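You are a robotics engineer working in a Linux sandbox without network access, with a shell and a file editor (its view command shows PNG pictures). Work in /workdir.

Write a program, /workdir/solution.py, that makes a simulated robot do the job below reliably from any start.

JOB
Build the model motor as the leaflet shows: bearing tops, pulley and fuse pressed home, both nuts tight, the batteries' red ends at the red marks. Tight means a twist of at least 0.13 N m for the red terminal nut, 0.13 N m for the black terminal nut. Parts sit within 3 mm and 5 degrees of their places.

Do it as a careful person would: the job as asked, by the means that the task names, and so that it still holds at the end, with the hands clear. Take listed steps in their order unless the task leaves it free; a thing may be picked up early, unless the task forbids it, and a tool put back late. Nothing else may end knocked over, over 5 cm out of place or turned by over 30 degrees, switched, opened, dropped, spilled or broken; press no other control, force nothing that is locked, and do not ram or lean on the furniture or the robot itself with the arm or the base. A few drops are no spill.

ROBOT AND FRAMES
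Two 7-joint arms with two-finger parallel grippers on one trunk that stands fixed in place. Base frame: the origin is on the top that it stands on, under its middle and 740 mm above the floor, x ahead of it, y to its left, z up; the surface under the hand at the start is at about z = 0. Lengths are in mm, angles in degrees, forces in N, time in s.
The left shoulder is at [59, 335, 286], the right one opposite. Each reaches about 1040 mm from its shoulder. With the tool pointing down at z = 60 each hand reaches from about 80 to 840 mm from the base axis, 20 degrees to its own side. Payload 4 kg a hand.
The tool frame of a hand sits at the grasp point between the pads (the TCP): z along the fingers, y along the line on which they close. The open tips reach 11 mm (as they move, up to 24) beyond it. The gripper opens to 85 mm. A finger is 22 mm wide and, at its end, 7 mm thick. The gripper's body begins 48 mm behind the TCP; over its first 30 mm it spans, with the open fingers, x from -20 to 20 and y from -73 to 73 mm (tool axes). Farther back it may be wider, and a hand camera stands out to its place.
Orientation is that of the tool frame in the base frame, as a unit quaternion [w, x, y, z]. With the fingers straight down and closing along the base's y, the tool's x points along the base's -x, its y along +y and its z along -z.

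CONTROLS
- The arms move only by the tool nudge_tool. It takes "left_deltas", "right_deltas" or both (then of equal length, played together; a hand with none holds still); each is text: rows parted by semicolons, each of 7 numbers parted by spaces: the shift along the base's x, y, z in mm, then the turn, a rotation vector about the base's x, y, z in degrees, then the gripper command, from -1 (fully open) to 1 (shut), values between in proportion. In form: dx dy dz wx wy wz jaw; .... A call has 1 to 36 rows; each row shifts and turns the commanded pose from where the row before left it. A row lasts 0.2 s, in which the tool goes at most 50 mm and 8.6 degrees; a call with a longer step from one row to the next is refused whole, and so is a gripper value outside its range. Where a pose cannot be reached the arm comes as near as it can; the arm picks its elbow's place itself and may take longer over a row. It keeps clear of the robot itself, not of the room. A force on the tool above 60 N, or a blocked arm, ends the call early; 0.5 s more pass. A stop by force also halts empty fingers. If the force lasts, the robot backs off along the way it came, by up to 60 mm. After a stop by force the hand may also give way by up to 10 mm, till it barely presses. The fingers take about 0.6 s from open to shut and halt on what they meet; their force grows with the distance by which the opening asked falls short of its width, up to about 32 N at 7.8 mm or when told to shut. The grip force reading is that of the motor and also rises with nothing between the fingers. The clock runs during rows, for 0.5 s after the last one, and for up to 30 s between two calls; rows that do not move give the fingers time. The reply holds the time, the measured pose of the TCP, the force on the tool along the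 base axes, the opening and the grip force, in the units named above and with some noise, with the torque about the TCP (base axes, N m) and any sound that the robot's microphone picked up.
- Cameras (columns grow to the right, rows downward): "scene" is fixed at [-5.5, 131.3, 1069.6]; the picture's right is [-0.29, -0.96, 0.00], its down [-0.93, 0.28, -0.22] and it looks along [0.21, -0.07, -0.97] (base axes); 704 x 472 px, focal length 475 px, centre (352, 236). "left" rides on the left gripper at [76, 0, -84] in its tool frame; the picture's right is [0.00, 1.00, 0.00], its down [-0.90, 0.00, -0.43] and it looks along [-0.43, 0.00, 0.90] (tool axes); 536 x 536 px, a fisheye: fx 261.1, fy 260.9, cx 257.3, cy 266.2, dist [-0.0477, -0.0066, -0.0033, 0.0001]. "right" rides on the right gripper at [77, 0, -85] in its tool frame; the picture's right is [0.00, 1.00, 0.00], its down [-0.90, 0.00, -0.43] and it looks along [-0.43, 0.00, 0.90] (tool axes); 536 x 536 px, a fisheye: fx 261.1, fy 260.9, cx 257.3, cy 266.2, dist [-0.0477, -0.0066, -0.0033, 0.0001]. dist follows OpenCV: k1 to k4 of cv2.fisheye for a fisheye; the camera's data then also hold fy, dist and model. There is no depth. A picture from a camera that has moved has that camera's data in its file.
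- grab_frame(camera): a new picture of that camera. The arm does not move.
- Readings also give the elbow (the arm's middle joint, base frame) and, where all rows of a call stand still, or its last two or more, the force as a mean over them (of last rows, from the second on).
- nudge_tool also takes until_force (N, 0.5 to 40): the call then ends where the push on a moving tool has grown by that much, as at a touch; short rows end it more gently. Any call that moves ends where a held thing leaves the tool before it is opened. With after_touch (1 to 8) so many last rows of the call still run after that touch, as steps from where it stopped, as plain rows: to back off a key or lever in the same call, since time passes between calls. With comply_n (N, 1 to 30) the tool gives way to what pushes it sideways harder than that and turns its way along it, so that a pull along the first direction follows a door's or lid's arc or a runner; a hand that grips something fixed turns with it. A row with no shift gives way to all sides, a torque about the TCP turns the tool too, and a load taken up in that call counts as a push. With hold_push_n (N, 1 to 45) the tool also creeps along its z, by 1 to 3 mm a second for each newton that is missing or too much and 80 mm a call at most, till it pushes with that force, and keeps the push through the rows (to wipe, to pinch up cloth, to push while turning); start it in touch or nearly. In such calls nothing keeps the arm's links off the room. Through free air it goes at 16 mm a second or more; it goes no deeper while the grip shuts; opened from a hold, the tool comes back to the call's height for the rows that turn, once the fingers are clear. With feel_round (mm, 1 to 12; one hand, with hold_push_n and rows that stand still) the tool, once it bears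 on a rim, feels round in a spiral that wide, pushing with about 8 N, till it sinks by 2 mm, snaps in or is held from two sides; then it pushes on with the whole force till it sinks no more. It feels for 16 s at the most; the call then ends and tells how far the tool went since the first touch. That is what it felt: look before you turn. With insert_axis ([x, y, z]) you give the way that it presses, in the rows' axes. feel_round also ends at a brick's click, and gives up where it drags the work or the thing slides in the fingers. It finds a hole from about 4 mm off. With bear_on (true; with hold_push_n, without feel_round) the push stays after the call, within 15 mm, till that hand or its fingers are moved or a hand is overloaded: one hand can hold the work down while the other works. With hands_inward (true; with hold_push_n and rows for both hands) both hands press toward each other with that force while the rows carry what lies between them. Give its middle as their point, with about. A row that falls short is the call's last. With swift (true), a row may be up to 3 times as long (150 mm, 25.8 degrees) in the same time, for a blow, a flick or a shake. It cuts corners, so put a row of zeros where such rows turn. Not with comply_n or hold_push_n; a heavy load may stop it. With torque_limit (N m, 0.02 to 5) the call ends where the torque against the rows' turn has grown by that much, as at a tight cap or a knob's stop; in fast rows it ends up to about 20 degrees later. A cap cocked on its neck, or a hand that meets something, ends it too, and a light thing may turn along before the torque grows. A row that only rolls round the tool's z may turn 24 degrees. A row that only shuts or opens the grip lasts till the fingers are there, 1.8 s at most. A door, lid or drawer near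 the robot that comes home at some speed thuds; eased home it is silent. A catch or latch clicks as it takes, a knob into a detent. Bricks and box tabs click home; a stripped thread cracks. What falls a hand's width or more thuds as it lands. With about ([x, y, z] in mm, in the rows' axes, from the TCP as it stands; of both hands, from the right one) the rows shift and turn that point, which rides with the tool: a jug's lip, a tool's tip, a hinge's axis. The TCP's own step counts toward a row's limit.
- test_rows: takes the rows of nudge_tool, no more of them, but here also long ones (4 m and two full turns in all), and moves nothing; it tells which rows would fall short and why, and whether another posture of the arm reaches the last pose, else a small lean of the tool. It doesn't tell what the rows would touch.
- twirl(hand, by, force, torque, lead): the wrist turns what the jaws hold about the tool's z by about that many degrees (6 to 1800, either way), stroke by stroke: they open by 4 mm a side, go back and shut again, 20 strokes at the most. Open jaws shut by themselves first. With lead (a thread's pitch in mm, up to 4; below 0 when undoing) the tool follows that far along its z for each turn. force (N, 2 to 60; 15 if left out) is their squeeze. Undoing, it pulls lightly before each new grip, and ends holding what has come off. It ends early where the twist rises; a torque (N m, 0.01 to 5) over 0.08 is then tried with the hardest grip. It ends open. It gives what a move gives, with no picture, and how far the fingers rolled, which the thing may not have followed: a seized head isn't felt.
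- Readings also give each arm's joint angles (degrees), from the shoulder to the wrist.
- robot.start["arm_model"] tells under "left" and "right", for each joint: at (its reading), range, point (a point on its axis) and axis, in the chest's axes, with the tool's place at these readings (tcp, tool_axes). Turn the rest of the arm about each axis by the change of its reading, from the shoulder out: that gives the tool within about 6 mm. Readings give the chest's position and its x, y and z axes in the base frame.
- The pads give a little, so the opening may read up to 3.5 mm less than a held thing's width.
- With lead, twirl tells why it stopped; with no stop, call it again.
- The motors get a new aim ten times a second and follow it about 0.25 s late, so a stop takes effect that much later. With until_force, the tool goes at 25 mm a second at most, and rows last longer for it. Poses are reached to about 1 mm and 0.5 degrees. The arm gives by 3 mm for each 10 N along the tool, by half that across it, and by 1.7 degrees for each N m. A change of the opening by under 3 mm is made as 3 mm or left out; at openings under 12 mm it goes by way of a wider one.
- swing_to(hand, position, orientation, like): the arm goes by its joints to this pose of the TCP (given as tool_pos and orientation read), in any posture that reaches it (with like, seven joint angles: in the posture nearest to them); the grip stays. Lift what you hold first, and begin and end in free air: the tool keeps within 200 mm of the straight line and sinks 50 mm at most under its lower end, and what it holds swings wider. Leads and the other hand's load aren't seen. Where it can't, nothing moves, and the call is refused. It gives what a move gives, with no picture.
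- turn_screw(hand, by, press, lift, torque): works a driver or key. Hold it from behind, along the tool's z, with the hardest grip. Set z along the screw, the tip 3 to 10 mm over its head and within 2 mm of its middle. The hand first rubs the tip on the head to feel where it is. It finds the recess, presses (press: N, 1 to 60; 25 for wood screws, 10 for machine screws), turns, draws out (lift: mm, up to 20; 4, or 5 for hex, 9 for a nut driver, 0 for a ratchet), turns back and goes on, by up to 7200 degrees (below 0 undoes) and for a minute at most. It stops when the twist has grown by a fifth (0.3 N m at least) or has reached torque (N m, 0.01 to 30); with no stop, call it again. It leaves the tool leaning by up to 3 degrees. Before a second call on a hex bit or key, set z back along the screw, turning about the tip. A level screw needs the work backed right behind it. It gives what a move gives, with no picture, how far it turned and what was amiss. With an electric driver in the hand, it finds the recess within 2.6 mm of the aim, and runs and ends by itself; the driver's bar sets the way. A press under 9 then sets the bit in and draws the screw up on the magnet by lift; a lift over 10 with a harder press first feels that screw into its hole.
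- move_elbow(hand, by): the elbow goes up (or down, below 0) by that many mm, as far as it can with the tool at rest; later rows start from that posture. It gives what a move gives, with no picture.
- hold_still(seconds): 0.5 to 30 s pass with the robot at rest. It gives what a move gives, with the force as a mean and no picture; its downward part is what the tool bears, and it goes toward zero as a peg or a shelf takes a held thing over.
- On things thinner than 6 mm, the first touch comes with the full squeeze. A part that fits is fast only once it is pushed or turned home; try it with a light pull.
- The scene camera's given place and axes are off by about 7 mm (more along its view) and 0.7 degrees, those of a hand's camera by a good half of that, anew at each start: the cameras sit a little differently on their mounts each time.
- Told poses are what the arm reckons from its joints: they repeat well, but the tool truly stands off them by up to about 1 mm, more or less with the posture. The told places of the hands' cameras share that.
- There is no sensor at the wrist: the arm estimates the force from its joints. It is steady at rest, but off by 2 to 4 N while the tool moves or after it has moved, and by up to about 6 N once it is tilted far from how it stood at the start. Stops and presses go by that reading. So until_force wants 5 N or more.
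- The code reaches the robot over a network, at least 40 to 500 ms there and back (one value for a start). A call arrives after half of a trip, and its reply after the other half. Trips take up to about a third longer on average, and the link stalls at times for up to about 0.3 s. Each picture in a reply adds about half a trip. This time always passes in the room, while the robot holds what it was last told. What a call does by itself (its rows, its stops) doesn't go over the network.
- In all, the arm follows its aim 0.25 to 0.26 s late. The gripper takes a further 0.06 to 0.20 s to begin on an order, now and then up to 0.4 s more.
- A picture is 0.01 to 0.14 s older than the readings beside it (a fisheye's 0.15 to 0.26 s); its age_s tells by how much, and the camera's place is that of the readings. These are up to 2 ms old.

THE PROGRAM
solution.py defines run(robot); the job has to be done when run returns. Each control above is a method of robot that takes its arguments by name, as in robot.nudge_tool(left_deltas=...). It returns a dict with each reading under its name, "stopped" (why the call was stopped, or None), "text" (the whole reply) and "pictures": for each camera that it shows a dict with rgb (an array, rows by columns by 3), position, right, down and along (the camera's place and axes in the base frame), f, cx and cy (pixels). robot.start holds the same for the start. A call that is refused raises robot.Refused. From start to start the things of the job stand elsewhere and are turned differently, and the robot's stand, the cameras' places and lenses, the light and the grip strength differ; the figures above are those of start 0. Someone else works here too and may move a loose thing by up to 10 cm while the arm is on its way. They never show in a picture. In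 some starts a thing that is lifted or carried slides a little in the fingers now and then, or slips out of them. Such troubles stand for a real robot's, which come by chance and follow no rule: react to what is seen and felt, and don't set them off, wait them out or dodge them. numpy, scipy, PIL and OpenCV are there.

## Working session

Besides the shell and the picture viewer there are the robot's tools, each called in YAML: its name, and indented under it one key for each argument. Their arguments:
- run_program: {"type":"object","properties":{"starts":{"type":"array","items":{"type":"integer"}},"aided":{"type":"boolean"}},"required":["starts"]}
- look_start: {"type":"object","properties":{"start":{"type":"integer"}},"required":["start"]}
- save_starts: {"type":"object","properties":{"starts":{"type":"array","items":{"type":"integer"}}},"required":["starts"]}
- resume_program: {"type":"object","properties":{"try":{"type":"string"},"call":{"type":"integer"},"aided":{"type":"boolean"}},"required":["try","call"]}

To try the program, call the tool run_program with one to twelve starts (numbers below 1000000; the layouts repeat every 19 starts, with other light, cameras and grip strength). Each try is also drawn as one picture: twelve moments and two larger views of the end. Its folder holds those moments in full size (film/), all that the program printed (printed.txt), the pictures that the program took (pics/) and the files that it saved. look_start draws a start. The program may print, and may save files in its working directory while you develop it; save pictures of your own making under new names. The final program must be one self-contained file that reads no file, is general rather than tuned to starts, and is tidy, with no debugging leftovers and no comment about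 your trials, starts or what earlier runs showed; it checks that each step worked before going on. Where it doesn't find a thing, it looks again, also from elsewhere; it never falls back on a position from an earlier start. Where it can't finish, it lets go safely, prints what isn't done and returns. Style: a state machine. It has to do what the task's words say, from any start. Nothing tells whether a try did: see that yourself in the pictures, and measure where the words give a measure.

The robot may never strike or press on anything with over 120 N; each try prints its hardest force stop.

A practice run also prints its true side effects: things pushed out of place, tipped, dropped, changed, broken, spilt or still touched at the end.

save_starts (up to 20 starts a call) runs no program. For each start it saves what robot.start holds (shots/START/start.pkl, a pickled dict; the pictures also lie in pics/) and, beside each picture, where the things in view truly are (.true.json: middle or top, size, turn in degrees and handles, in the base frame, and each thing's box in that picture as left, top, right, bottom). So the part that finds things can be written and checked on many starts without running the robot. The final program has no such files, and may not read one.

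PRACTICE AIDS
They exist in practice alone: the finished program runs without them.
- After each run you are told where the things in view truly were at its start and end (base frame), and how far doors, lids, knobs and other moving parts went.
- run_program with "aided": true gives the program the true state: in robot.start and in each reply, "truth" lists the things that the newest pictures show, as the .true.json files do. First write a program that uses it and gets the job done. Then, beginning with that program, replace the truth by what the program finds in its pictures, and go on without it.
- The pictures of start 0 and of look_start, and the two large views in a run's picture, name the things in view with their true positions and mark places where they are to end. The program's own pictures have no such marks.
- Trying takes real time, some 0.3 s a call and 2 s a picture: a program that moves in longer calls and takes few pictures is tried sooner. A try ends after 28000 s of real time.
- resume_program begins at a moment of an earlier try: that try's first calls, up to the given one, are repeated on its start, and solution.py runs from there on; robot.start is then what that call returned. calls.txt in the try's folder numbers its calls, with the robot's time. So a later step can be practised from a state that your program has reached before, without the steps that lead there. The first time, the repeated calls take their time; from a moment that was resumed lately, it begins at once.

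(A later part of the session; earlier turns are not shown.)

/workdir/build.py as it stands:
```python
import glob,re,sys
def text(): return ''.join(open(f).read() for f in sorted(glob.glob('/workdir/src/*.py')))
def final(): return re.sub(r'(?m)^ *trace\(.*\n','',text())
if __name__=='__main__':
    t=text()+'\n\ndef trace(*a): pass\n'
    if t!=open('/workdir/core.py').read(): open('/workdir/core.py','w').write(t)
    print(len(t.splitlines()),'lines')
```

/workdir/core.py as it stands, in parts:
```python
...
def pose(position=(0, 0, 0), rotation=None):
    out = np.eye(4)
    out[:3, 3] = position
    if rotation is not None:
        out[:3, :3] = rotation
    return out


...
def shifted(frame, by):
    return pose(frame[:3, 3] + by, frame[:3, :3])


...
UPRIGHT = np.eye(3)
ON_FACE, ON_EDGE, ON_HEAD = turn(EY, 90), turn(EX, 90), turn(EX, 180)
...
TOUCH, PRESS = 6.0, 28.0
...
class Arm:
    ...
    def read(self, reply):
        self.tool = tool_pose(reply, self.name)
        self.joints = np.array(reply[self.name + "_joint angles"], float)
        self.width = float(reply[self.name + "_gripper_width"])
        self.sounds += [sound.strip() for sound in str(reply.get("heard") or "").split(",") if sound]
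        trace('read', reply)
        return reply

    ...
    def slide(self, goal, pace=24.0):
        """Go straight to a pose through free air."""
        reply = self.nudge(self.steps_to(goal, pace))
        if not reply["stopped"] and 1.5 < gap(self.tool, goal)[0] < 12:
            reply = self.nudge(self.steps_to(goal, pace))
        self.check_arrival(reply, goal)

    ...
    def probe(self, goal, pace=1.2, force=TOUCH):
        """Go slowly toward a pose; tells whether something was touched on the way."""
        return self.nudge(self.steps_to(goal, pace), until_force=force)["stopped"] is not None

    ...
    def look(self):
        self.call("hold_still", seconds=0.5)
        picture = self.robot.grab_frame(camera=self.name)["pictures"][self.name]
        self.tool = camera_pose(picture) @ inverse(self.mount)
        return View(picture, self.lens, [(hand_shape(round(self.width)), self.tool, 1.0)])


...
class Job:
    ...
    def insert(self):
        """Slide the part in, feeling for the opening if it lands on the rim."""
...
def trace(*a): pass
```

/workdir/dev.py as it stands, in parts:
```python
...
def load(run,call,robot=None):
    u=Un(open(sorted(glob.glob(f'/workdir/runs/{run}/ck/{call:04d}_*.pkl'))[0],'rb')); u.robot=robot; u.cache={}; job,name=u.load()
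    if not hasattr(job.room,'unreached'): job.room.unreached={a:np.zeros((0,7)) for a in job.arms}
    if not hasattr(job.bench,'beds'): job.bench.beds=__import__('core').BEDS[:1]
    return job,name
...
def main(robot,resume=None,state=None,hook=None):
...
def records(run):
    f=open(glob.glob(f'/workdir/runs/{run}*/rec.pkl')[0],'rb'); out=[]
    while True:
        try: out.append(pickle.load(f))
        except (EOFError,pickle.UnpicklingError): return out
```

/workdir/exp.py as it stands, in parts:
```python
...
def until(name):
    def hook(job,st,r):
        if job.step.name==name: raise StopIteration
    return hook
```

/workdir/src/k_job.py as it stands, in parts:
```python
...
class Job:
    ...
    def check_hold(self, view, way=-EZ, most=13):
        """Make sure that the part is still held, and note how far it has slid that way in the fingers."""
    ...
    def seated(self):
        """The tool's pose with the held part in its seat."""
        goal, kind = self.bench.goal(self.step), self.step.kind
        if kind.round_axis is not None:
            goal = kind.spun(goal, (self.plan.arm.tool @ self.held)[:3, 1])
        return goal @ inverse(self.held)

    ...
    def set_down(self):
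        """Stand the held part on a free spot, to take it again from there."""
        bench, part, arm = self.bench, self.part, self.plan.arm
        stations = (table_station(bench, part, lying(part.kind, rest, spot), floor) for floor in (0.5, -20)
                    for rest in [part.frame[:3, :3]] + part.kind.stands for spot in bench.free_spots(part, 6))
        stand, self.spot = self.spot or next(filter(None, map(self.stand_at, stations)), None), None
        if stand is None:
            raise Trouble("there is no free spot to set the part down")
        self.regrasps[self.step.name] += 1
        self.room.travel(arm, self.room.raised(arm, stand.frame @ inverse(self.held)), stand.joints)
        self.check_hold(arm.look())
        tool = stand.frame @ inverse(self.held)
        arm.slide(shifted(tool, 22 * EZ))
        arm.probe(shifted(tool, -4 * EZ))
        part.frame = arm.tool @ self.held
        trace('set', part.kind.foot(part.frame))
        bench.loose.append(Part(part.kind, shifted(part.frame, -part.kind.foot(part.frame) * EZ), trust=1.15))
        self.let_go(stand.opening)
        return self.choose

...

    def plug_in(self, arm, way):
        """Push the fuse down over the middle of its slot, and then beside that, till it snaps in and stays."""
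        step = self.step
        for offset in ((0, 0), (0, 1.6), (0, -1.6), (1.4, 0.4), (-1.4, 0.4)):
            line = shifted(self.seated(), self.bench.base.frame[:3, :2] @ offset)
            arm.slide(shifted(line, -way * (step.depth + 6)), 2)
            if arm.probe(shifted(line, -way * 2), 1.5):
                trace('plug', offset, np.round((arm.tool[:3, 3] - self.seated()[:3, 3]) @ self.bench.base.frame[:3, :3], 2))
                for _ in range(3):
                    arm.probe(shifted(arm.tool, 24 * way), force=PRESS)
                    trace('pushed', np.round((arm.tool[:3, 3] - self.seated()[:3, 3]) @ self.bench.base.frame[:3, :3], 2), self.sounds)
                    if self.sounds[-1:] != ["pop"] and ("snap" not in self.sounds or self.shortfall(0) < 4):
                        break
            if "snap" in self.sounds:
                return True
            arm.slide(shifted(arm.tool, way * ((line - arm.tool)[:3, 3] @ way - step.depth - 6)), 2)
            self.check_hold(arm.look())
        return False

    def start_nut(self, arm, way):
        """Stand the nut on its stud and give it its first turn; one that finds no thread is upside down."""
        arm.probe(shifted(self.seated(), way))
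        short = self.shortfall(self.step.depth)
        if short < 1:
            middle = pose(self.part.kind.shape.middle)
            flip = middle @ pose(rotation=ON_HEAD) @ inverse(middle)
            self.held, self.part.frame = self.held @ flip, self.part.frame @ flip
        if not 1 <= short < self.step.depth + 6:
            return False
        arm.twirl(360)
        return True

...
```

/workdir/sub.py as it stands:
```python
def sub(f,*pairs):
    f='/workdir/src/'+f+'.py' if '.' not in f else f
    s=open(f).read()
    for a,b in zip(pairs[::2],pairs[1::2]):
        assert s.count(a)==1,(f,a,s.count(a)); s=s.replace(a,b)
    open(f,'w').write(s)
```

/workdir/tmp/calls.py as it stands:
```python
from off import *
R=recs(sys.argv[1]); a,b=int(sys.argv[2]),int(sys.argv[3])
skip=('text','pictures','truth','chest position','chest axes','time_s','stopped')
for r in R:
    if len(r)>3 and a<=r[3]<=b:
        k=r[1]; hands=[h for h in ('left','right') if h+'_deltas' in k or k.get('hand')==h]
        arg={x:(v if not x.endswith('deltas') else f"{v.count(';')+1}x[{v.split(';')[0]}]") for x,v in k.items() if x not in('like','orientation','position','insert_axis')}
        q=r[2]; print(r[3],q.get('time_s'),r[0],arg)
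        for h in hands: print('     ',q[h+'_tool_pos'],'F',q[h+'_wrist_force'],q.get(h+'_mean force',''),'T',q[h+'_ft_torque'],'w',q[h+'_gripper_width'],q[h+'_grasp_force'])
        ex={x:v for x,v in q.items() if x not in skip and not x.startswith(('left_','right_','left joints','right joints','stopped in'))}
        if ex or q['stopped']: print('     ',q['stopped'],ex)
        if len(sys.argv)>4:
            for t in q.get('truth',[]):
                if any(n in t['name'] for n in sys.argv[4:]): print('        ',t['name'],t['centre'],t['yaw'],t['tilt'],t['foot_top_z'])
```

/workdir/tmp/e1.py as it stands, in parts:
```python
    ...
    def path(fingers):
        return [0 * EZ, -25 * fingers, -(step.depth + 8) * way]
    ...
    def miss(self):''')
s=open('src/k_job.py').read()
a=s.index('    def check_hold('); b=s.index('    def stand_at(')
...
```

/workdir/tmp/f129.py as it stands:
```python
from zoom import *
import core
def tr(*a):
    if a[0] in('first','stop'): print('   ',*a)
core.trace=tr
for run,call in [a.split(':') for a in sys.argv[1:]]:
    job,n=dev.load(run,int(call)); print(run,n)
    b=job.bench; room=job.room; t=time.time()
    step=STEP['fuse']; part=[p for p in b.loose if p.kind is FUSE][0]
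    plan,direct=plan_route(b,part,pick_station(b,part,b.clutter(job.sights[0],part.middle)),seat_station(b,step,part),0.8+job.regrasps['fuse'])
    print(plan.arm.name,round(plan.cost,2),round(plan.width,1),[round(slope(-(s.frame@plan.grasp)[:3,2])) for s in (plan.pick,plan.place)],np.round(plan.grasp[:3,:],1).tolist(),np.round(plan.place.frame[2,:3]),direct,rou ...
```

```bash
cd /workdir && ./lg 043_start127 0 9999 "steady|base 0\.[5-9]|stock"; ls runs/043_start127/v
```

```text
945 spot [420. -1. 6.6]
945 == set_down fuse
950 hold 0.60 0.64 0.34 0.27 0.17 0.12 0.15 -0.1
952 set 3.89
954 == choose fuse
954 == sight fuse
961 refind (0.94, ([421.1, 0.6, 10. ]), ([2.7, 2.6]), 0.4)
961 == prepare fuse
961 first 0.0 1.1
961 plan left 1.1 6.0 20 [0, 0] [ 4. 0. 28.2] 
961 == approach fuse
967 refind (0.86, ([420.8, 0.4, 11.1]), ([1.7, 4. ]), 1.4)
967 == prepare fuse
967 first 0.0 1.1
967 plan left 1.1 6.0 20 [0, 0] [ 4. 0. 28.2] 
967 == approach fuse
972 refind (0.85, ([420.8, 0.4, 11.1]), ([3.5, 3.8]), 1.3)
972 == pick fuse
976 closed 5.7 6.0 [0.5 0.5 0.2]
978 grasp 0.49 [-0.36 -0. -0. ]
979 == carry fuse
983 hold 0.42 0.03 0.15 0.24 0.38 0.28 0.03 -0.1
984 == insert fuse
986 hold 0.45 0.14 0.02 0.02 0.01 0.06 0.04 -0.0
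987 lined [-0.43 -1.08 -0.65]
989 plug (0, 0) [0.71 0.24 5.15]
990 pushed [0.31 0.26 5.05] []
993 hold 0.49 0.13 0.24 0.05 0.02 0.03 0.16 -0.0
995 plug (0, 1.6) [0.84 1.04 7.05]
996 pushed [0.93 0.64 5.55] []
999 hold 0.47 0.03 0.01 0.01 0.06 0.08 0.23 -0.0
1005 hold 0.66 0.26 0.31 0.11 0.00 0.06 0.17 -0.0
1007 plug (1.4, 0.4) [1.44 1.12 5.75]
1008 pushed [1.32 0.52 5.75] []
1011 hold 0.56 0.13 0.26 0.02 0.04 0.00 0.12 -0.0
1017 hold 0.44 0.32 0.11 0.06 0.00 0.10 0.18 0.0
1018 TROUBLE the part would not go in
1018 == recover fuse
1019 == set_down fuse
1022 hold 0.62 0.17 0.21 0.19 0.09 0.00 0.00 0.0
1024 set -0.20
1026 == choose fuse
1026 == sight fuse
1032 refind (0.98, ([421. , 1.2, 9.8]), ([1.1, 1.1]), 0.3)
1032 == prepare fuse
1032 first 0.0 1.09
1032 plan left 1.09 6.0 20 [0, 0] [ 4. 0. 28.2] 
1032 == approach fuse
1038 refind (0.82, ([420.6, 0.6, 10.5]), ([1.3, 2.7]), 0.7)
1038 == pick fuse
1042 closed 5.7 6.0 [0.4 0.1 1.2]
1044 grasp 0.45 [-0.02 -0. 0. ]
1045 == carry fuse
1049 hold 0.38 0.03 0.13 0.26 0.24 0.03 0.06 -0.0
1050 == insert fuse
1052 hold 0.41 0.10 0.02 0.02 0.01 0.17 0.36 -0.1
1053 lined [ 0.39 -0.43 -0.73]
1055 plug (0, 0) [0.17 0.67 5.67]
1056 HEARD snap
1056 pushed [ 0.87 0.35 -0.52] ['snap']
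1056 short -0.5 of 6.6 [ 0.38 -0.85]
1058 == verify fuse
1069 check fuse [(0.74, 0.5), (0.77, 1.1), (0.79, 1.4), (0.79, 2.6), (0.83, 2.5), (0.75, 1.9)] [0.4 0.1 0.1]
1069 colour 160 0.83 0.74
1069 == choose fuse
1069 == sight rear battery
1069 stopped by hook
0950.json
0950.png
0961.json
0961.png
0967.json
0967.png
0972.json
0972.png
0978.json
0978.png
0983.json
0983.png
0986.json
0986.png
0993.json
0993.png
0999.json
0999.png
1005.json
1005.png
1011.json
1011.png
1017.json
1017.png
1022.json
1022.png
1032.json
1032.png
1038.json
1038.png
1044.json
1044.png
1049.json
1049.png
1052.json
1052.png
1064.json
1064.png
1069.json
1069.png
```

```bash
cd /workdir && cat tmp/zb.py tmp/zoom.py | head -70; ./py tmp/calls.py 043_start127 986 1018
```

```text
# zoom at base-frame points: width run x,y,z calls...
from off import *
sys.path.insert(0,'/workdir/tmp')
from zoom import load_view,job_at
w=float(sys.argv[1]); run=sys.argv[2]; c=np.array(eval(sys.argv[3]),float); ims=[]
for a in sys.argv[4:]:
    m=a[-1]=='m'; call=int(a.rstrip('m')); job=job_at(run,call); v=load_view(run,call,job)
    ims.append(label(crop(v,[b[:2] for b in job.bench.blockers()] if m else [],apply(job.bench.base.frame,c),w,280),a))
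save('tmp/a.png',sheet(ims,min(5,len(ims))))
from off import *
import dev,json
def load_view(run,call,job):
    f=f'/workdir/runs/{run}/v/{int(call):04d}.png'; p=json.load(open(f.replace('.png','.json')))
    R=RC.setdefault(run,{x[3]:x for x in recs(run) if len(x)>3}); cam=R[int(call)][1]['camera']; arm=[x for x in job.arms if x.name==cam][0]
    return dev.view_from(f,arm.lens,camera_pose(p)@inverse(arm.mount),round(R[int(call)-1][2][cam+'_gripper_width']))
RC={}
def job_at(run,call):
    cks=sorted(int(os.path.basename(f)[:4]) for f in glob.glob(f'/workdir/runs/{run}/ck/*.pkl'))
    return dev.load(run,min([c for c in cks if c>=call] or cks[-1:]))[0]
if __name__=='__main__':
    run=sys.argv[1]; c=np.array(eval(sys.argv[2]),float); w=float(sys.argv[3]); ims=[]
    for a in sys.argv[4:]:
        call=int(a.rstrip('m')); job=job_at(run,call); v=load_view(run,call,job)
        ims.append(label(crop(v,[b[:2] for b in job.bench.blockers()] if a[-1]=='m' else [],apply(job.bench.base.frame,c),w,450),a))
    save('tmp/a.png',sheet(ims,min(3,len(ims))))
986 None grab_frame {'camera': 'left'}
      None {'taken': ''}
987 2253.3 nudge_tool {'left_deltas': '3x[-0.162 -0.189 -1.746 0.011 0.010 0.041 1.000]'}
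      [233.5, -151.8, 59.4] F [1.0, -0.8, 1.4]  T [0.2, 0.05, 0.33] w 5.7 41.6
988 2254.3 nudge_tool {'left_deltas': '2x[0.218 0.538 1.825 0.108 -0.024 0.000 1.000]'}
      [234.6, -151.0, 63.9] F [1.5, -1.5, 0.6]  T [0.09, 0.12, 0.06] w 5.7 41.7
989 2256.8 nudge_tool {'left_deltas': '8x[-0.084 0.038 -1.431 -0.014 -0.007 -0.051 1.000]', 'until_force': 6.0}
      [234.2, -151.4, 55.6] F [1.3, -0.8, 3.4]  T [0.19, -0.11, 0.1] w 5.7 41.8
      stopped in row 8 (left hand): the force on the tool changed by as much as was asked; the commanded pose now lies on the row's line, as far along as the tool got {}
990 2260.3 nudge_tool {'left_deltas': '20x[-0.001 0.003 -1.200 0.000 0.000 0.000 1.000]', 'until_force': 28.0}
      [234.2, -151.0, 55.5] F [1.6, -0.5, 3.1]  T [0.28, 0.03, 0.09] w 5.7 41.7
      stopped in row 14 (left hand): the force on the tool changed by as much as was asked; the commanded pose now lies on the row's line, as far along as the tool got {}
991 2261.8 nudge_tool {'left_deltas': '4x[0.001 -0.005 1.887 0.000 0.000 0.000 1.000]'}
      [233.1, -150.8, 62.9] F [-0.8, -0.5, 1.3]  T [0.03, -0.24, -0.07] w 5.7 42.0
992 2263.0 hold_still {'seconds': 0.5}
993 None grab_frame {'camera': 'left'}
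      None {'taken': ''}
994 2264.5 nudge_tool {'left_deltas': '2x[1.183 -0.366 0.003 -0.225 0.006 0.052 1.000]'}
      [236.1, -151.6, 62.7] F [0.6, -0.9, 1.0]  T [0.12, 0.0, 0.05] w 5.7 41.9
995 2266.3 nudge_tool {'left_deltas': '7x[-0.082 0.137 -1.464 0.019 0.004 0.011 1.000]', 'until_force': 6.0}
      [235.0, -151.5, 57.5] F [0.7, -2.1, 1.9]  T [0.19, 0.09, 0.14] w 5.7 42.0
      stopped in row 6 (left hand): the force on the tool changed by as much as was asked; the commanded pose now lies on the row's line, as far along as the tool got {}
996 2269.7 nudge_tool {'left_deltas': '20x[-0.001 0.003 -1.200 0.000 0.000 0.000 1.000]', 'until_force': 28.0}
      [234.6, -151.6, 56.0] F [-0.8, -1.4, 1.9]  T [0.28, -0.06, 0.15] w 5.7 42.4
      stopped in row 14 (left hand): the force on the tool changed by as much as was asked; the commanded pose now lies on the row's line, as far along as the tool got {}
997 2271.2 nudge_tool {'left_deltas': '4x[0.001 -0.005 1.762 0.000 0.000 0.000 1.000]'}
      [235.2, -151.5, 62.4] F [1.0, -1.0, 1.4]  T [0.05, 0.08, 0.06] w 5.7 41.6
998 2272.3 hold_still {'seconds': 0.5}
999 None grab_frame {'camera': 'left'}
      None {'taken': ''}
1000 2273.7 nudge_tool {'left_deltas': '2x[-1.373 -0.110 0.237 0.020 0.007 0.057 1.000]'}
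      [232.6, -151.2, 63.5] F [2.1, 0.7, 3.2]  T [-0.03, 0.18, 0.06] w 5.7 41.7
1001 2276.0 nudge_tool {'left_deltas': '8x[-0.034 0.056 -1.381 0.017 0.004 0.010 1.000]', 'until_force': 6.0}
      [234.3, -150.9, 55.1] F [1.4, -1.6, 7.3]  T [0.2, -0.18, 0.23] w 5.7 41.8
1002 2277.4 nudge_tool {'left_deltas': '4x[0.001 -0.005 1.988 0.000 0.000 0.000 1.000]'}
      [232.8, -150.4, 59.8] F [0.2, -3.3, -0.7]  T [0.42, 0.0, -0.01] w 5.7 41.8
1003 2278.5 nudge_tool {'left_deltas': '2x[0.753 -0.261 1.625 -0.079 -0.083 0.000 1.000]'}
      [234.0, -151.3, 63.6] F [0.2, -1.0, -0.5]  T [0.11, 0.01, -0.04] w 5.7 41.5
1004 2279.7 hold_still {'seconds': 0.5}
1005 None grab_frame {'camera': 'left'}
      None {'taken': ''}
1006 2280.8 nudge_tool {'left_deltas': '1x[0.688 -1.568 -0.447 0.027 0.025 0.112 1.000]'}
      [234.6, -152.9, 62.5] F [0.5, -0.6, -0.1]  T [0.01, 0.01, 0.07] w 5.7 42.1
1007 2283.0 nudge_tool {'left_deltas': '7x[-0.032 0.117 -1.436 0.031 -0.007 -0.069 1.000]', 'until_force': 6.0}
      [235.1, -152.1, 56.2] F [1.7, 0.1, 2.4]  T [-0.04, 0.18, 0.16] w 5.7 41.7
      stopped in row 7 (left hand): the force on the tool changed by as much as was asked; the commanded pose now lies on the row's line, as far along as the tool got {}
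1008 2286.1 nudge_tool {'left_deltas': '20x[-0.001 0.003 -1.200 0.000 0.000 0.000 1.000]', 'until_force': 28.0}
      [234.5, -152.0, 56.2] F [1.3, 0.2, 3.9]  T [0.01, 0.36, 0.12] w 5.7 41.8
      stopped in row 12 (left hand): the force on the tool changed by as much as was asked; the commanded pose now lies on the row's line, as far along as the tool got {}
1009 2287.5 nudge_tool {'left_deltas': '4x[0.001 -0.005 1.712 0.000 0.000 0.000 1.000]'}
      [234.7, -152.1, 63.1] F [1.8, -0.6, 0.9]  T [0.05, 0.22, 0.03] w 5.7 41.4
1010 2288.7 hold_still {'seconds': 0.5}
1011 None grab_frame {'camera': 'left'}
      None {'taken': ''}
1012 2289.9 nudge_tool {'left_deltas': '1x[-0.407 2.253 -0.111 -0.025 0.081 0.122 1.000]'}
      [234.8, -150.3, 63.1] F [0.7, -0.9, 1.3]  T [0.08, -0.07, 0.07] w 5.7 42.0
1013 2291.9 nudge_tool {'left_deltas': '7x[-0.074 0.145 -1.521 0.030 0.016 0.000 1.000]', 'until_force': 6.0}
      [234.6, -150.2, 55.2] F [0.9, -2.9, 6.2]  T [0.38, 0.01, 0.19] w 5.7 41.8
1014 2293.4 nudge_tool {'left_deltas': '4x[0.001 -0.005 1.962 0.000 0.000 0.000 1.000]'}
      [234.1, -149.2, 60.4] F [0.6, -1.2, 1.7]  T [0.09, -0.13, 0.0] w 5.7 42.0
1015 2294.5 nudge_tool {'left_deltas': '2x[0.253 -0.511 1.325 -0.040 -0.041 -0.000 1.000]'}
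      [234.0, -149.9, 62.7] F [1.1, 0.2, 2.7]  T [-0.12, 0.12, -0.02] w 5.7 41.4
1016 2295.6 hold_still {'seconds': 0.5}
1017 None grab_frame {'camera': 'left'}
      None {'taken': ''}
1018 2297.6 nudge_tool {'left_deltas': '5x[0.002 -0.008 2.920 0.000 0.000 0.000 1.000]'}
      [235.0, -150.2, 77.5] F [2.3, -2.6, 1.0]  T [0.31, 0.19, -0.09] w 5.7 41.6
```

```bash
cd /workdir && ./py tmp/zb.py 60 043_start127 56,-52,26 986 993 999 1005 1011 1017 1052 1052m 1064 1069
```

```text
(no output)
```

View /workdir/tmp/a.png

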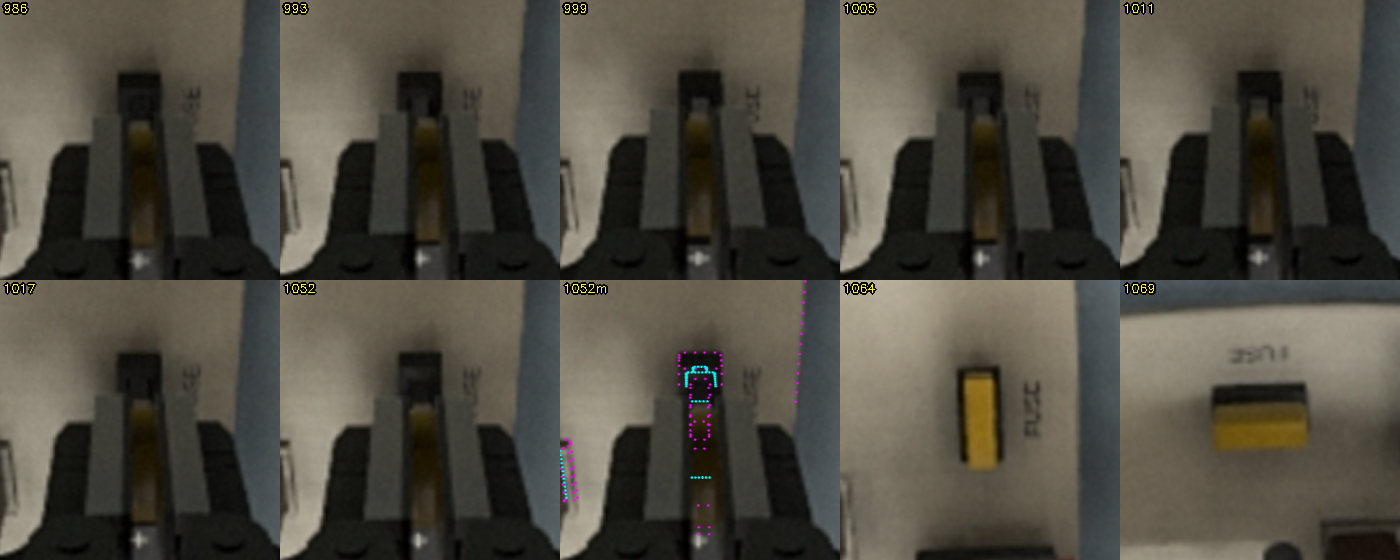

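```bash
cd /workdir && python - <<'EOF'
import json,glob
seen=set()
for f in sorted(glob.glob('shots/*/pics/*.true.json'))[:40]+sorted(glob.glob('start0/pics/*.true.json')):
    d=json.load(open(f))
    ts=d if isinstance(d,list) else d.get('things',d)
    for t in ts:
        if 'fuse' in str(t.get('name')): 
            k=json.dumps({a:b for a,b in t.items() if a not in('box',)})
            if k not in seen: seen.add(k); print(k[:300])
EOF
python - <<'EOF'
import sys; sys.path.insert(0,'/workdir')
import dev
for x in dev.records('043_start127'):
    if len(x)>3 and isinstance(x[2],dict):
        for t in x[2].get('truth',[]):
            if 'fuse' in t['name']: print(x[3],t)
EOF
```

```text
(no output)
```

```bash
cd /workdir && cat src/f_search.py
```

```text
# ---------------------------------------------------------------------------
# Finding things in pictures
# ---------------------------------------------------------------------------

# The score from which a find needs no closer look.
SURE = 0.6


class Part:
    """A thing of the kit, where it was seen, and how well the pictures bore that out."""

    def __init__(self, kind, frame, score=1.0, trust=1.0):
        self.kind, self.frame, self.score, self.trust = kind, frame, score, trust
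        self.misses, self.bumps = 0, np.zeros((0, 3))

    @property
    def middle(self):
        return apply(self.frame, self.kind.shape.middle)

    @property
    def cloud(self):
        return apply(self.frame, self.kind.shape.cloud)

    @property
    def blocker(self):
        return self.kind.shape, self.frame, 0.7

    def covers(self, point):
        return np.hypot(*(self.cloud[:, :2] - point[:2]).T).min() < 4

    def share_in(self, other):
        local = apply(inverse(other.frame) @ self.frame, self.kind.shape.skin[0][::7])
        return ((local > other.kind.shape.low) & (local < other.kind.shape.high)).all(1).mean()

    def overlaps(self, other):
        return max(self.share_in(other), other.share_in(self)) > 0.25


class Grid:
    """A level grid of square cells between two corners."""

    def __init__(self, low, high, cell):
        self.low, self.cell = np.array(low[:2], float), cell
        self.size = (np.ceil((np.array(high[:2]) - self.low) / cell) + 1).astype(int)
        self.places = self.low + cell * np.indices(self.size).transpose(1, 2, 0)

    def points(self, z):
        return np.dstack([self.places, np.full(self.size, float(z))])

    def cells(self, points):
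        return tuple(np.clip(np.round((points[..., :2] - self.low) / self.cell).astype(int), 0, self.size - 1).T)

    def mosaic(self, views, z, layer):
        """The mean over the views of layer(view), nearer views counting more, and its weight."""
        points, total, weights = self.points(z), 0.0, 1e-9
        for view in views:
            pixels = view.project(points)
            weight = (sample(view.clear, pixels) * view.in_picture(pixels)
                      * (300 / np.linalg.norm(points - view.eye, axis=2)) ** 6)
            total, weights = total + weight * sample(layer(view), pixels), weights + weight
        return total / weights, weights


def spots(kind, views, grid, floor):
    """The places on a grid where a patch of the kind's colour and size shows, the plainest first."""
    size = np.sqrt(np.sort(kind.shape.high - kind.shape.low)[:2].prod())
    like, _ = grid.mosaic(views, floor + kind.waist, lambda v: v.likeness(kind.colour))
    sigma = 0.45 * size / grid.cell
    blob = cv2.GaussianBlur(like, None, sigma) - cv2.GaussianBlur(like, None, 2.5 * sigma)
    peaks = (blob > 0.05) & (blob >= cv2.dilate(blob, np.ones((5, 5))))
    alone = blob * (1 - cv2.GaussianBlur(like, None, 4 * sigma)) ** 3
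    return grid.points(floor + kind.waist)[peaks][np.argsort(-alone[peaks])]


def best_views(views, point, radius, count):
    """The nearest views that show the surroundings of a point, each from another side if possible."""
    around = point + radius * np.array([EX, -EX, EY, -EY, 0 * EZ])
    options = [(np.linalg.norm(v.eye - point) * (1 + 1.5 * np.mean(~v.sees(around))), v)
               for v in views if v.sees(around).sum() >= 3]
    chosen = []
    while options and len(chosen) < count:
        def cost(option):
            apart = min((slope(unit(option[1].eye - point), unit(v.eye - point)) for v in chosen), default=25)
            return option[0] * (1.5 - min(apart, 25) / 50)
        best = min(options, key=cost)
        options.remove(best)
        if not chosen or best[0] < 2 * np.linalg.norm(chosen[0].eye - point):
            chosen.append(best[1])
    return chosen


class Stencil:
    """Scores poses of a part near a point: its colours should show inside its outline, not round it."""

    def __init__(self, kind, views, point, play):
        self.kind, self.views, self.height = kind, views, point[2]
        cell = 1.9 * kind.shape.spacing
        reach = int(np.ceil(play / cell))
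        extent = 2 * kind.shape.radius + (reach + 5) * cell
        self.grid = Grid(point - extent, point + extent, cell)
        self.shifts = np.indices((2 * reach + 1,) * 2).reshape(2, -1).T - reach
        self.names = [name for name in COLOURS if name in kind.shape.colours]
        self.labels = np.array([self.names.index(c) + 1 if c in COLOURS else -1 for c in kind.shape.skin[2]])
        self.layers = []
        for view in views:
            pixels = view.project(self.grid.points(self.height))
            layers = [sample(view.likeness(name), pixels) for name in [kind.colour] + self.names]
            self.layers.append(np.array(layers).ravel())

    def scores(self, frame):
        """The score for each shift of a frame."""
        points, total = apply(frame, self.kind.shape.skin[0]), 0.0
        offsets = self.shifts @ (self.grid.size[1], 1)
        for view, layers in zip(self.views, self.layers):
            way = points - view.eye
            order = np.argsort(-np.einsum("nk,nk->n", way, way))
            drawn = np.zeros(self.grid.size, np.int16)
            flat = view.eye + way * (self.height - view.eye[2]) / way[:, 2:]
            drawn[self.grid.cells(flat[order])] = self.labels[order]
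            inside = np.flatnonzero(drawn > 0)
            ring = np.flatnonzero((cv2.dilate((drawn != 0).astype(np.uint8), np.ones((5, 5))) > 0) & (drawn == 0))
            inside = inside + drawn.ravel()[inside].astype(int) * drawn.size
            if len(inside):
                total = total + (layers.take(inside + offsets[:, None], mode="clip").mean(1)
                                 - layers.take(ring + offsets[:, None], mode="clip").mean(1))
        return total / len(self.views) + np.zeros(len(offsets))

    def best(self, frame):
        scores = self.scores(frame)
        shift = self.shifts[scores.argmax()] * self.grid.cell
        return Part(self.kind, shifted(frame, (*shift, 0)), float(scores.max()))

    def tipped(self, guess):
        """A guess tipped, turned and lifted, in ever smaller steps, for as long as that makes it score better."""
        for size in (24, 12, 6):
            moves = np.vstack([np.eye(6)[2:], -np.eye(6)[2:]]) * np.repeat([size / 3, np.radians(size)], 3)
            for _ in range(4):
                before, middle = guess, pose(guess.middle)
                guess = max([guess] + [self.best(middle @ twist(move) @ inverse(middle) @ guess.frame)
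                                       for move in moves], key=lambda s: s.score)
                if guess is before:
                    break
        return guess


def guesses(kind, views, place, floor, askew=False):
    """Rough poses for a part that lies near a place: up to two clearly different ones for each rest.

    With askew, the part may lean on other things."""
    stencil = Stencil(kind, views, np.array([*place[:2], floor + kind.waist]), 6 + 0.25 * kind.shape.radius)
    kept = []
    for lies in kind.lies:
        found = sorted((stencil.best(shifted(lie, (*place[:2], floor))) for lie in lies), key=lambda s: -s.score)
        apart = [s for s in found if gap(kind.nearest(s.frame, found[0].frame), found[0].frame)[1] > 50]
        kept += found[:1] + [s for s in apart[:1] if s.score > 0.85 * found[0].score]
    if askew:
        kept = [stencil.tipped(guess) for guess in kept]
    best = max(guess.score for guess in kept)
    return [guess.frame for guess in kept if guess.score > max(0.7 * best, 0.15)]


def reaches(views, point, doubt):
    """Search widths in pixels for a fit that starts up to doubt mm off."""
    first = max(doubt * view.focal[0] / np.linalg.norm(view.eye - point) for view in views)
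    return np.geomspace(np.clip(first, 2.5, 12), 1.5, 4)


def locate_base(view, near):
    """The base's pose as one picture alone shows it, when it stands about at a frame."""
    start = Stencil(BASE, [view], apply(near, (0, 0, PLATE)), 10).best(near).frame
    for doubt, spread in ((7, (8, 8, 3, 1, 1, 4)), (2, (8, 8, 8, 3, 3, 3))):
        found = fit(BASE.shape, start, [view], spread, reaches([view], near[:3, 3], doubt))
        start = found.frame
    return found


def calibrate(lens, views, near):
    """Find how a camera sits from views of the base from several sides; gives the base's pose.

    The lens is left as it was, and None is given, if the views do not agree."""
    fits = [(view, locate_base(view, near)) for view in views]
    seen = [(view.told, inverse(view.camera) @ found.frame) for view, found in fits if found.support > 0.5]
    marks = corners((-80, -60, PLATE), (80, 60, PLATE))[::2]

    def misses(x):
        base = apply(near @ twist(x[6:]), marks)
        return np.array([apply(told @ twist(x[:6]) @ relative, marks) - base for told, relative in seen])

    def residuals(x):
        base = near @ twist(x[6:])
        return np.r_[misses(x).ravel(), x[:3] / 20, x[3:6] * 30, base[2, 3], 300 * base[:2, 2]]

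    if len(seen) < 4:
        return None
    solution = least_squares(residuals, np.zeros(12), loss="soft_l1", f_scale=0.4).x
    if np.median(np.abs(misses(solution))) > 0.5:
        return None
    lens.correction = twist(solution[:6])
    return near @ twist(solution[6:])


def settle(kind, views, frame, doubt, others=()):
    """Fit a lying part that is up to doubt mm off, first as it should rest, then more freely."""
    middle = apply(frame, kind.shape.middle)
    rough = fit(kind.shape, frame, views, (4, 4, 3, 1, 1, 6), reaches(views, middle, doubt), others)
    return fit(kind.shape, rough.frame, views, (2, 2, 2, 4, 4, 4), (2.5, 2, 1.5), others)


def rate(kind, views, found):
    """How well colours and edges together bear out a fitted pose; very plain edges will do alone."""
    colours = Stencil(kind, views, apply(found.frame, kind.shape.middle), 0).scores(found.frame)[0]
    return float(max(colours, 1.5 * (found.support - 0.5), 0) * found.support) ** (kind.rigour / 2)


def identify(kind, views, place, floor, others=(), known=None, trust=1.0, askew=False):
    """The best pose for a part of this kind near a place, or None.

    A known frame is tried too; its score is multiplied by trust."""
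    near = best_views(views, place, 0.6 * kind.shape.radius, 2 if known is None else 3)
    found = []
    for frame in guesses(kind, near, place, floor, askew) + ([] if known is None else [known]) if near else []:
        fitted = settle(kind, near, frame, 3 + 0.03 * kind.shape.radius, others)
        sunk = max(-kind.foot(fitted.frame) - 1.5, 0)
        unusual = max((fitted.frame @ a)[2, :3] @ kind.rests[0][2] for a in kind.alike) < 0.95
        weight = np.exp(-sunk / 8 - 0.04 * unusual) * (trust if frame is known else 1)
        found.append(Part(kind, fitted.frame, weight * rate(kind, near, fitted)))
    return max(found, key=lambda s: s.score, default=None)


def steady(kind, views, frame, others):
    """The pose in which a part lies squarely on the table or a tray, if the views allow that."""
    square = kind.steadied(frame)
    if square is None:
        return frame
    fits = [(0.85, fit(kind.shape, frame, views, (2, 2, 2, 4, 4, 4), (2, 1.5), others))]
    for floor in (TABLE, TRAY):
        drop = floor - kind.foot(square)
        if abs(drop) < 4:
            fits.append((1 - (drop / 12) ** 2, fit(kind.shape, shifted(square, drop * EZ), views,
                                                   (2, 2, 0.12, 0.05, 0.05, 4), (4, 3, 2, 1.5), others)))
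    trace('steady', [(round(f.support, 2), round(kind.foot(f.frame), 1)) for _, f in fits])
    return max(fits, key=lambda f: f[0] * f[1].support)[1].frame


def candidates(kind, count, views, places, barred, blockers, floor, askew):
    """Poses for a kind at the first few places that are clear of the barred things.

    More places are tried while fewer than count of the finds are sure; one that is askew never is."""
    places = (place for place in places if not any(thing.covers(place) for thing in barred))
    finds = filter(None, (identify(kind, views, place, floor, blockers, askew=askew) for place in places))
    found = []
    for rank, part in enumerate(itertools.islice(finds, 8 if askew else 20), 1):
        if askew:
            part.score = min(part.score, 0.5 + part.score / 10)
        if part.score > (0.45 if askew else 0.35) and not any(part.overlaps(thing) for thing in barred):
            found.append(part)
        if rank >= 3 + 2 * count and sum(p.score >= SURE for p in found) >= count:
            break
    return found
```

```bash
cd /workdir && python - <<'EOF'
from sub import sub
sub('e_kit','stands=[ON_EDGE, ON_FACE])','stands=[ON_EDGE, UPRIGHT])')
EOF
for r in 122 123 124 125 126 127 128; do grep -m1 "== prepare fuse" runs/038_start$r/log.txt; done; (./py tmp/f129.py 038_start129:837 038_start129:877 &  sleep 3; ./py tmp/f129.py $(for r in 124 127; do echo 038_start$r:$(grep -m1 "== prepare fuse" runs/038_start$r/log.txt | sed -E 's/^\[([0-9]+).*/\1/'); done) > tmp/o2.txt; wait); cat tmp/o2.txt
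```

```text
[887 1043s] == prepare fuse
[765 999s] == prepare fuse
[649 821s] == prepare fuse
[982 1278s] == prepare fuse
[759 949s] == prepare fuse
[893 1095s] == prepare fuse
[785 944s] == prepare fuse
038_start129 prepare
    first 0.0 None
    stop [0. 0. 1.] [144.  92.] 1.1
    stop [0. 0. 1.] [144.  92.] 1.1
    stop [0. 0. 1.] [399. -61.] 1.1
    stop [0. 0. 1.] [399. -61.] 1.23
    stop [0. 0. 1.] [129. -40.] 1.1
    stop [0. 0. 1.] [129. -40.] 1.1
    first 1.9 5.03
    first 1.9 4.54
    first 1.9 None
    first 1.9 None
    first 1.9 None
    first 2.03 None
right 4.54 18.8 [60, 30] [[0.0, -1.0, 0.0, 0.0], [-0.9, 0.0, 0.5, -19.5], [-0.5, 0.0, -0.9, 21.8]] [0. 0. 1.] False 19 s
038_start129 prepare
    first 0.0 None
    stop [0. 0. 1.] [138.  20.] 1.1
    stop [0. 0. 1.] [138.  20.] 1.1
    stop [0. 0. 1.] [399. -61.] 1.1
    stop [0. 0. 1.] [399. -61.] 1.23
    stop [0. 0. 1.] [411.  83.] 1.17
    stop [0. 0. 1.] [411.  83.] 1.33
    first 2.9 None
    first 2.9 None
    first 2.9 None
    first 2.97 None
    first 3.03 None
    first 3.13 None
    stop [0. 1. 0.] [138.  23.] 5.41
    stop [0. 1. 0.] [138.  23.] 5.53
    stop [0. 1. 0.] [399. -58.] 5.56
    stop [0. 1. 0.] [399. -58.] 6.83
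    stop [0. 1. 0.] [411.  86.] 6.68
    stop [0. 0. 1.] [138.  20.] 0.4
    stop [0. 0. 1.] [138.  20.] 0.4
    stop [0. 0. 1.] [399. -61.] 0.4
    stop [0. 0. 1.] [399. -61.] 0.53
    stop [0. 0. 1.] [411.  83.] 0.47
    stop [0. 0. 1.] [411.  83.] 0.63
    first 4.93 None
    first 4.93 None
    first 4.93 None
    first 4.98 None
    first 5.02 None
    first 5.08 None
    first 7.94 2.22
    first 8.06 None
    first 8.12 None
    first 10.48 None
    first 10.78 None
right 2.22 18.8 [0, 0] [[0.0, -1.0, 0.0, 0.0], [0.0, 0.0, 1.0, -22.5], [-1.0, 0.0, 0.0, 6.1]] [ 0. -1.  0.] False 52 s
038_start124 prepare
    first 0.0 None
    stop [0. 1. 0.] [201. 116.] 5.35
    stop [0. 1. 0.] [201. 116.] 5.5
    stop [0. 1. 0.] [177. -61.] 5.2
    stop [0. 1. 0.] [177. -61.] 5.2
    stop [0. 1. 0.] [ 150. -190.] 5.2
    stop [0. 1. 0.] [ 150. -190.] 5.2
    stop [0. 0. 1.] [201. 113.] 1.1
    stop [0. 0. 1.] [201. 113.] 1.1
    stop [0. 0. 1.] [177. -64.] 1.1
    stop [0. 0. 1.] [177. -64.] 1.1
    stop [0. 0. 1.] [ 150. -193.] 1.1
    stop [0. 0. 1.] [ 150. -193.] 1.1
    first 1.9 None
    first 1.9 None
    first 1.9 8.08
    first 1.9 8.95
    first 1.9 8.08
    first 1.9 8.08
    first 6.0 2.39
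    first 6.0 None
    first 6.0 None
    first 6.0 None
    first 6.15 None
    first 6.31 None
left 2.39 18.8 [0, 0] [[0.0, 1.0, 0.0, 0.0], [-0.0, 0.0, -1.0, 22.5], [-1.0, 0.0, 0.0, 1.4]] [0. 1. 0.] False 33 s
038_start127 prepare
    first 0.0 9.05
    stop [0. 1. 0.] [420.   2.] 5.33
    stop [0. 1. 0.] [420.   2.] 5.72
    stop [0. 1. 0.] [ 426. -130.] 5.72
    stop [0. 1. 0.] [ 426. -130.] 6.97
    stop [0. 1. 0.] [156.  62.] 5.19
    stop [0. 1. 0.] [156.  62.] 5.34
    stop [0. 0. 1.] [420.  -1.] 1.11
    stop [0. 0. 1.] [420.  -1.] 1.11
    stop [0. 0. 1.] [ 426. -133.] 1.11
    stop [0. 0. 1.] [ 426. -133.] 1.11
    stop [0. 0. 1.] [156.  59.] 1.19
    stop [0. 0. 1.] [156.  59.] 1.19
    first 1.91 None
    first 1.91 None
    first 1.91 None
    first 1.91 9.42
    first 1.99 8.82
    first 1.99 9.39
    first 5.99 3.42
    first 6.13 2.95
    first 6.14 None
    first 6.84 None
    first 6.86 None
    first 9.98 None
left 2.95 18.8 [0, 0] [[0.0, -1.0, 0.0, 0.0], [0.0, 0.0, 1.0, -23.3], [-1.0, 0.0, 0.0, -6.5]] [ 0. -1.  0.] False 44 s
```

```bash
cd /workdir && cat runs/039_start127/log.txt runs/040_start127/log.txt runs/041_start127/log.txt | grep -E "push|HEARD" | cut -c1-220
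```

```text
[950 8s] push (0, 3) touch [1.2 3.3 9.5] end [1.4 5.2 3.4] F [ 0.1 -0.4  2.8] stopped in row 19 (left hand): the force [] 18.9
[958 19s] HEARD snap
[958 19s] push (0, -3) touch [ 0.5 -2.6  7.6] end [ 1.  -1.   2.1] F [ 2.  -0.8  2.1] stopped in row 19 (left hand): the force ['snap'] 18.9
[950 6s] push (2, 0) touch [2.9 0.3 9.5] end [3.1 0.3 9.4] F [1.4 1.4 2.3] stopped in row 14 (left hand): the force [] 18.9
[958 14s] HEARD snap
[958 14s] push (-2, 0) touch [-0.7  0.2  8.8] end [ 0.  -0.3  2. ] F [ 2.6 -0.5  3. ] stopped in row 20 (left hand): the force ['snap'] 18.9
[951 7s] HEARD snap
[951 7s] push (2, 2) touch [2.1 1.6 9.6] end [0.6 1.  7.2] F [-1.7 -2.2  0.1] stopped in row 15 (left hand): the force ['snap'] 18.9
[952 8s] HEARD pop
```

```bash
cd /workdir && python - <<'EOF'
from sub import sub
import re
s=open('src/k_job.py').read()
a=s.index('    def plug_in('); b=s.index('    def start_nut(')
s=s[:a]+'''    def plug_in(self, arm, way):
        """Push the fuse down over its slot, and then beside that, till it snaps in; a second push makes it stay."""
        step, closing = self.step, arm.tool[:3, 1]
        across = np.array([np.cross(closing, way), closing])
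        for offset in ((0, 0), (1.7, 0), (-1.7, 0), (0, 1.5), (0, -1.5), (3.4, 0), (-3.4, 0)):
            line = shifted(self.seated(), offset @ across)
            arm.slide(shifted(line, -way * (step.depth + 6)), 2)
            arm.probe(shifted(line, 18 * way), force=PRESS)
            trace('pushed', offset, np.round((arm.tool[:3, 3] - self.seated()[:3, 3]) @ self.bench.base.frame[:3, :3], 2), self.sounds)
            if "snap" in self.sounds:
                arm.probe(shifted(arm.tool, 24 * way), force=PRESS)
                del self.sounds[:-1]
                return True
            arm.slide(shifted(arm.tool, way * ((line - arm.tool)[:3, 3] @ way - step.depth - 6)), 2)
            self.check_hold(arm.look())
        return False

'''+s[b:]
open('src/k_job.py','w').write(s)
sub('e_kit','stands=[ON_EDGE, UPRIGHT])','stands=[UPRIGHT, ON_EDGE])')
sub('k_job','''for floor in (0.5, -20)
                    for rest in [part.frame[:3, :3]] + part.kind.stands for spot''','''for floor in (-1, -20)
                    for rest in part.kind.stands + [part.frame[:3, :3]] for spot''')
EOF
cat >> exp.py <<'EOF'
def astray(job,r):
    job.held=shifted(job.held,np.array([0,0,0.]))@pose((0,3.2,0))
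    return job.insert
EOF
python build.py; cat > solution.py <<'EOF'
import sys; sys.path.insert(0,'/workdir'); import dev, exp
def run(robot): dev.main(robot,resume=('038_start127',945),hook=exp.until('rear battery'))
EOF
```

```text
2641 lines
```

resume_program:
  try: "038_start127"
  call: 945
  aided: true

```text
start 127: the program ran to its end; ended at 2209 s after 21 calls; force stops 0; side effects: none; picture: runs/044_start127/film.png
truly, at the start (base frame, mm): motor base middle [283.0, -87.0, 34.0], turned -88.0 degrees; steel yoke middle [433.0, 128.0, 28.0], turned -90.0 degrees; red magnet middle [324.0, 259.0, 20.0], turned 100.0 degrees; blue magnet middle [342.0, 208.0, 20.0], turned -14.0 degrees; bearing post middle [416.0, 181.0, 31.0], turned -166.0 degrees; bearing post middle [393.0, -344.0, 31.0], turned -65.0 degrees; wound armature middle [443.0, -332.0, 29.0], turned -137.0 degrees; brush holder middle [284.0, -260.0, 29.0], turned -90.0 degrees; brush holder middle [284.0, -315.0, 29.0], turned -90.0 degrees; fat green battery middle [53.0, 240.0, 13.0], turned 157.0 degrees; fat green battery middle [275.0, 138.0, 18.0], turned -90.0 degrees; bearing top middle [312.0, 159.0, 11.0], turned 3.0 degrees; bearing top middle [347.0, -312.0, 11.0], turned -90.0 degrees; orange pulley middle [348.0, -388.0, 12.0], turned -99.0 degrees; red terminal nut middle [323.0, -522.0, 9.0], turned -89.0 degrees; black terminal nut middle [204.0, -450.0, 7.0], turned 158.0 degrees
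truly, at the end (base frame, mm): motor base middle [283.0, -87.0, 34.0], turned -88.0 degrees; steel yoke middle [309.0, -62.0, 37.0], turned 92.0 degrees; red magnet middle [336.0, -61.0, 58.0], turned -87.0 degrees; blue magnet middle [281.0, -63.0, 58.0], turned 93.0 degrees; bearing post middle [312.0, -148.0, 41.0], turned 93.0 degrees; bearing post middle [307.0, -24.0, 41.0], turned 92.0 degrees; wound armature middle [310.0, -92.0, 58.0], turned -84.0 degrees; brush holder middle [337.0, -117.0, 38.0], turned -88.0 degrees; brush holder middle [284.0, -119.0, 38.0], turned 92.0 degrees; fat green battery middle [53.0, 240.0, 13.0], turned 157.0 degrees; fat green battery middle [275.0, 138.0, 18.0], turned -90.0 degrees; bearing top middle [307.0, -24.0, 68.0], turned 93.0 degrees; bearing top middle [312.0, -148.0, 68.0], turned -87.0 degrees; orange pulley middle [312.0, -165.0, 58.0], turned -178.0 degrees; red terminal nut middle [347.0, -117.0, 69.0], turned -134.0 degrees; black terminal nut middle [275.0, -120.0, 69.0], turned 48.0 degrees
```

```bash
cd /workdir && ./lg 044_start127 0 9999 "steady|base 0\.[5-9]|stock"; cat > solution.py <<'EOF'
import sys; sys.path.insert(0,'/workdir'); import dev, exp
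def run(robot): dev.main(robot,resume=('038_start127',945),state=exp.astray,hook=exp.until('rear battery'))
EOF
```

```text
945 == insert fuse
947 hold 0.50 0.50 0.27 0.42 0.50 0.54 0.39 -0.0
949 lined [ 0.6 0.07 -0.18]
951 HEARD snap
951 pushed (0, 0) [ 0.89 -1.03 2.22] ['snap']
954 == verify fuse
966 check fuse [(0.46, 0.9), (0.68, 0.7), (0.68, 2.8), (0.54, 3.9), (0.59, 3.2), (0.6, 3.0), (0.6, 2.4)] [-0.3 0.1 -0.3]
966 colour 160 0.9 0.68
966 == choose fuse
966 == sight rear battery
966 stopped by hook
```

resume_program:
  try: "038_start127"
  call: 945
  aided: true

```text
start 127: the program ran to its end; ended at 2221 s after 26 calls; force stops 0; side effects: none; picture: runs/045_start127/film.png
truly, at the start (base frame, mm): motor base middle [283.0, -87.0, 34.0], turned -88.0 degrees; steel yoke middle [433.0, 128.0, 28.0], turned -90.0 degrees; red magnet middle [324.0, 259.0, 20.0], turned 100.0 degrees; blue magnet middle [342.0, 208.0, 20.0], turned -14.0 degrees; bearing post middle [416.0, 181.0, 31.0], turned -166.0 degrees; bearing post middle [393.0, -344.0, 31.0], turned -65.0 degrees; wound armature middle [443.0, -332.0, 29.0], turned -137.0 degrees; brush holder middle [284.0, -260.0, 29.0], turned -90.0 degrees; brush holder middle [284.0, -315.0, 29.0], turned -90.0 degrees; fat green battery middle [53.0, 240.0, 13.0], turned 157.0 degrees; fat green battery middle [275.0, 138.0, 18.0], turned -90.0 degrees; bearing top middle [312.0, 159.0, 11.0], turned 3.0 degrees; bearing top middle [347.0, -312.0, 11.0], turned -90.0 degrees; orange pulley middle [348.0, -388.0, 12.0], turned -99.0 degrees; red terminal nut middle [323.0, -522.0, 9.0], turned -89.0 degrees; black terminal nut middle [204.0, -450.0, 7.0], turned 158.0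 degrees
truly, at the end (base frame, mm): motor base middle [283.0, -87.0, 34.0], turned -88.0 degrees; steel yoke middle [309.0, -62.0, 37.0], turned 92.0 degrees; red magnet middle [336.0, -61.0, 58.0], turned -88.0 degrees; blue magnet middle [281.0, -63.0, 58.0], turned 92.0 degrees; bearing post middle [311.0, -148.0, 41.0], turned 92.0 degrees; bearing post middle [307.0, -24.0, 41.0], turned 92.0 degrees; wound armature middle [309.0, -92.0, 58.0], turned -141.0 degrees; brush holder middle [337.0, -117.0, 38.0], turned -88.0 degrees; brush holder middle [284.0, -119.0, 38.0], turned 92.0 degrees; fat green battery middle [53.0, 240.0, 13.0], turned 157.0 degrees; fat green battery middle [275.0, 138.0, 18.0], turned -90.0 degrees; bearing top middle [307.0, -24.0, 68.0], turned 92.0 degrees; bearing top middle [311.0, -148.0, 68.0], turned -88.0 degrees; orange pulley middle [312.0, -165.0, 58.0], turned -178.0 degrees; red terminal nut middle [346.0, -117.0, 69.0], turned -134.0 degrees; black terminal nut middle [274.0, -120.0, 69.0], turned 48.0 degrees
```

```bash
cd /workdir && ./lg 045_start127 0 9999 "steady|base 0\.[5-9]|stock"
```

```text
945 == insert fuse
947 hold 0.36 0.38 0.61 0.70 0.72 0.66 0.40 8.4
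949 lined [-0.34 0.4 0.06]
951 pushed (0, 0) [0.71 0.24 1.36] []
954 hold 0.78 0.37 0.72 0.57 0.30 0.30 0.18 0.1
956 HEARD snap
956 pushed (1.7, 0) [ 0.91 2.45 -6.73] ['snap']
959 == verify fuse
971 check fuse [(0.62, 0.4), (0.54, 2.1), (0.59, 3.3), (0.56, 3.4), (0.56, 3.0), (0.53, 2.4)] [ 0.3 -0.2 0. ]
971 colour 160 0.9 0.62
971 == choose fuse
971 == sight rear battery
971 stopped by hook
```

```bash
cd /workdir && ./stub && cp -r src tmp/src_v3
```

```text
2641 lines
```

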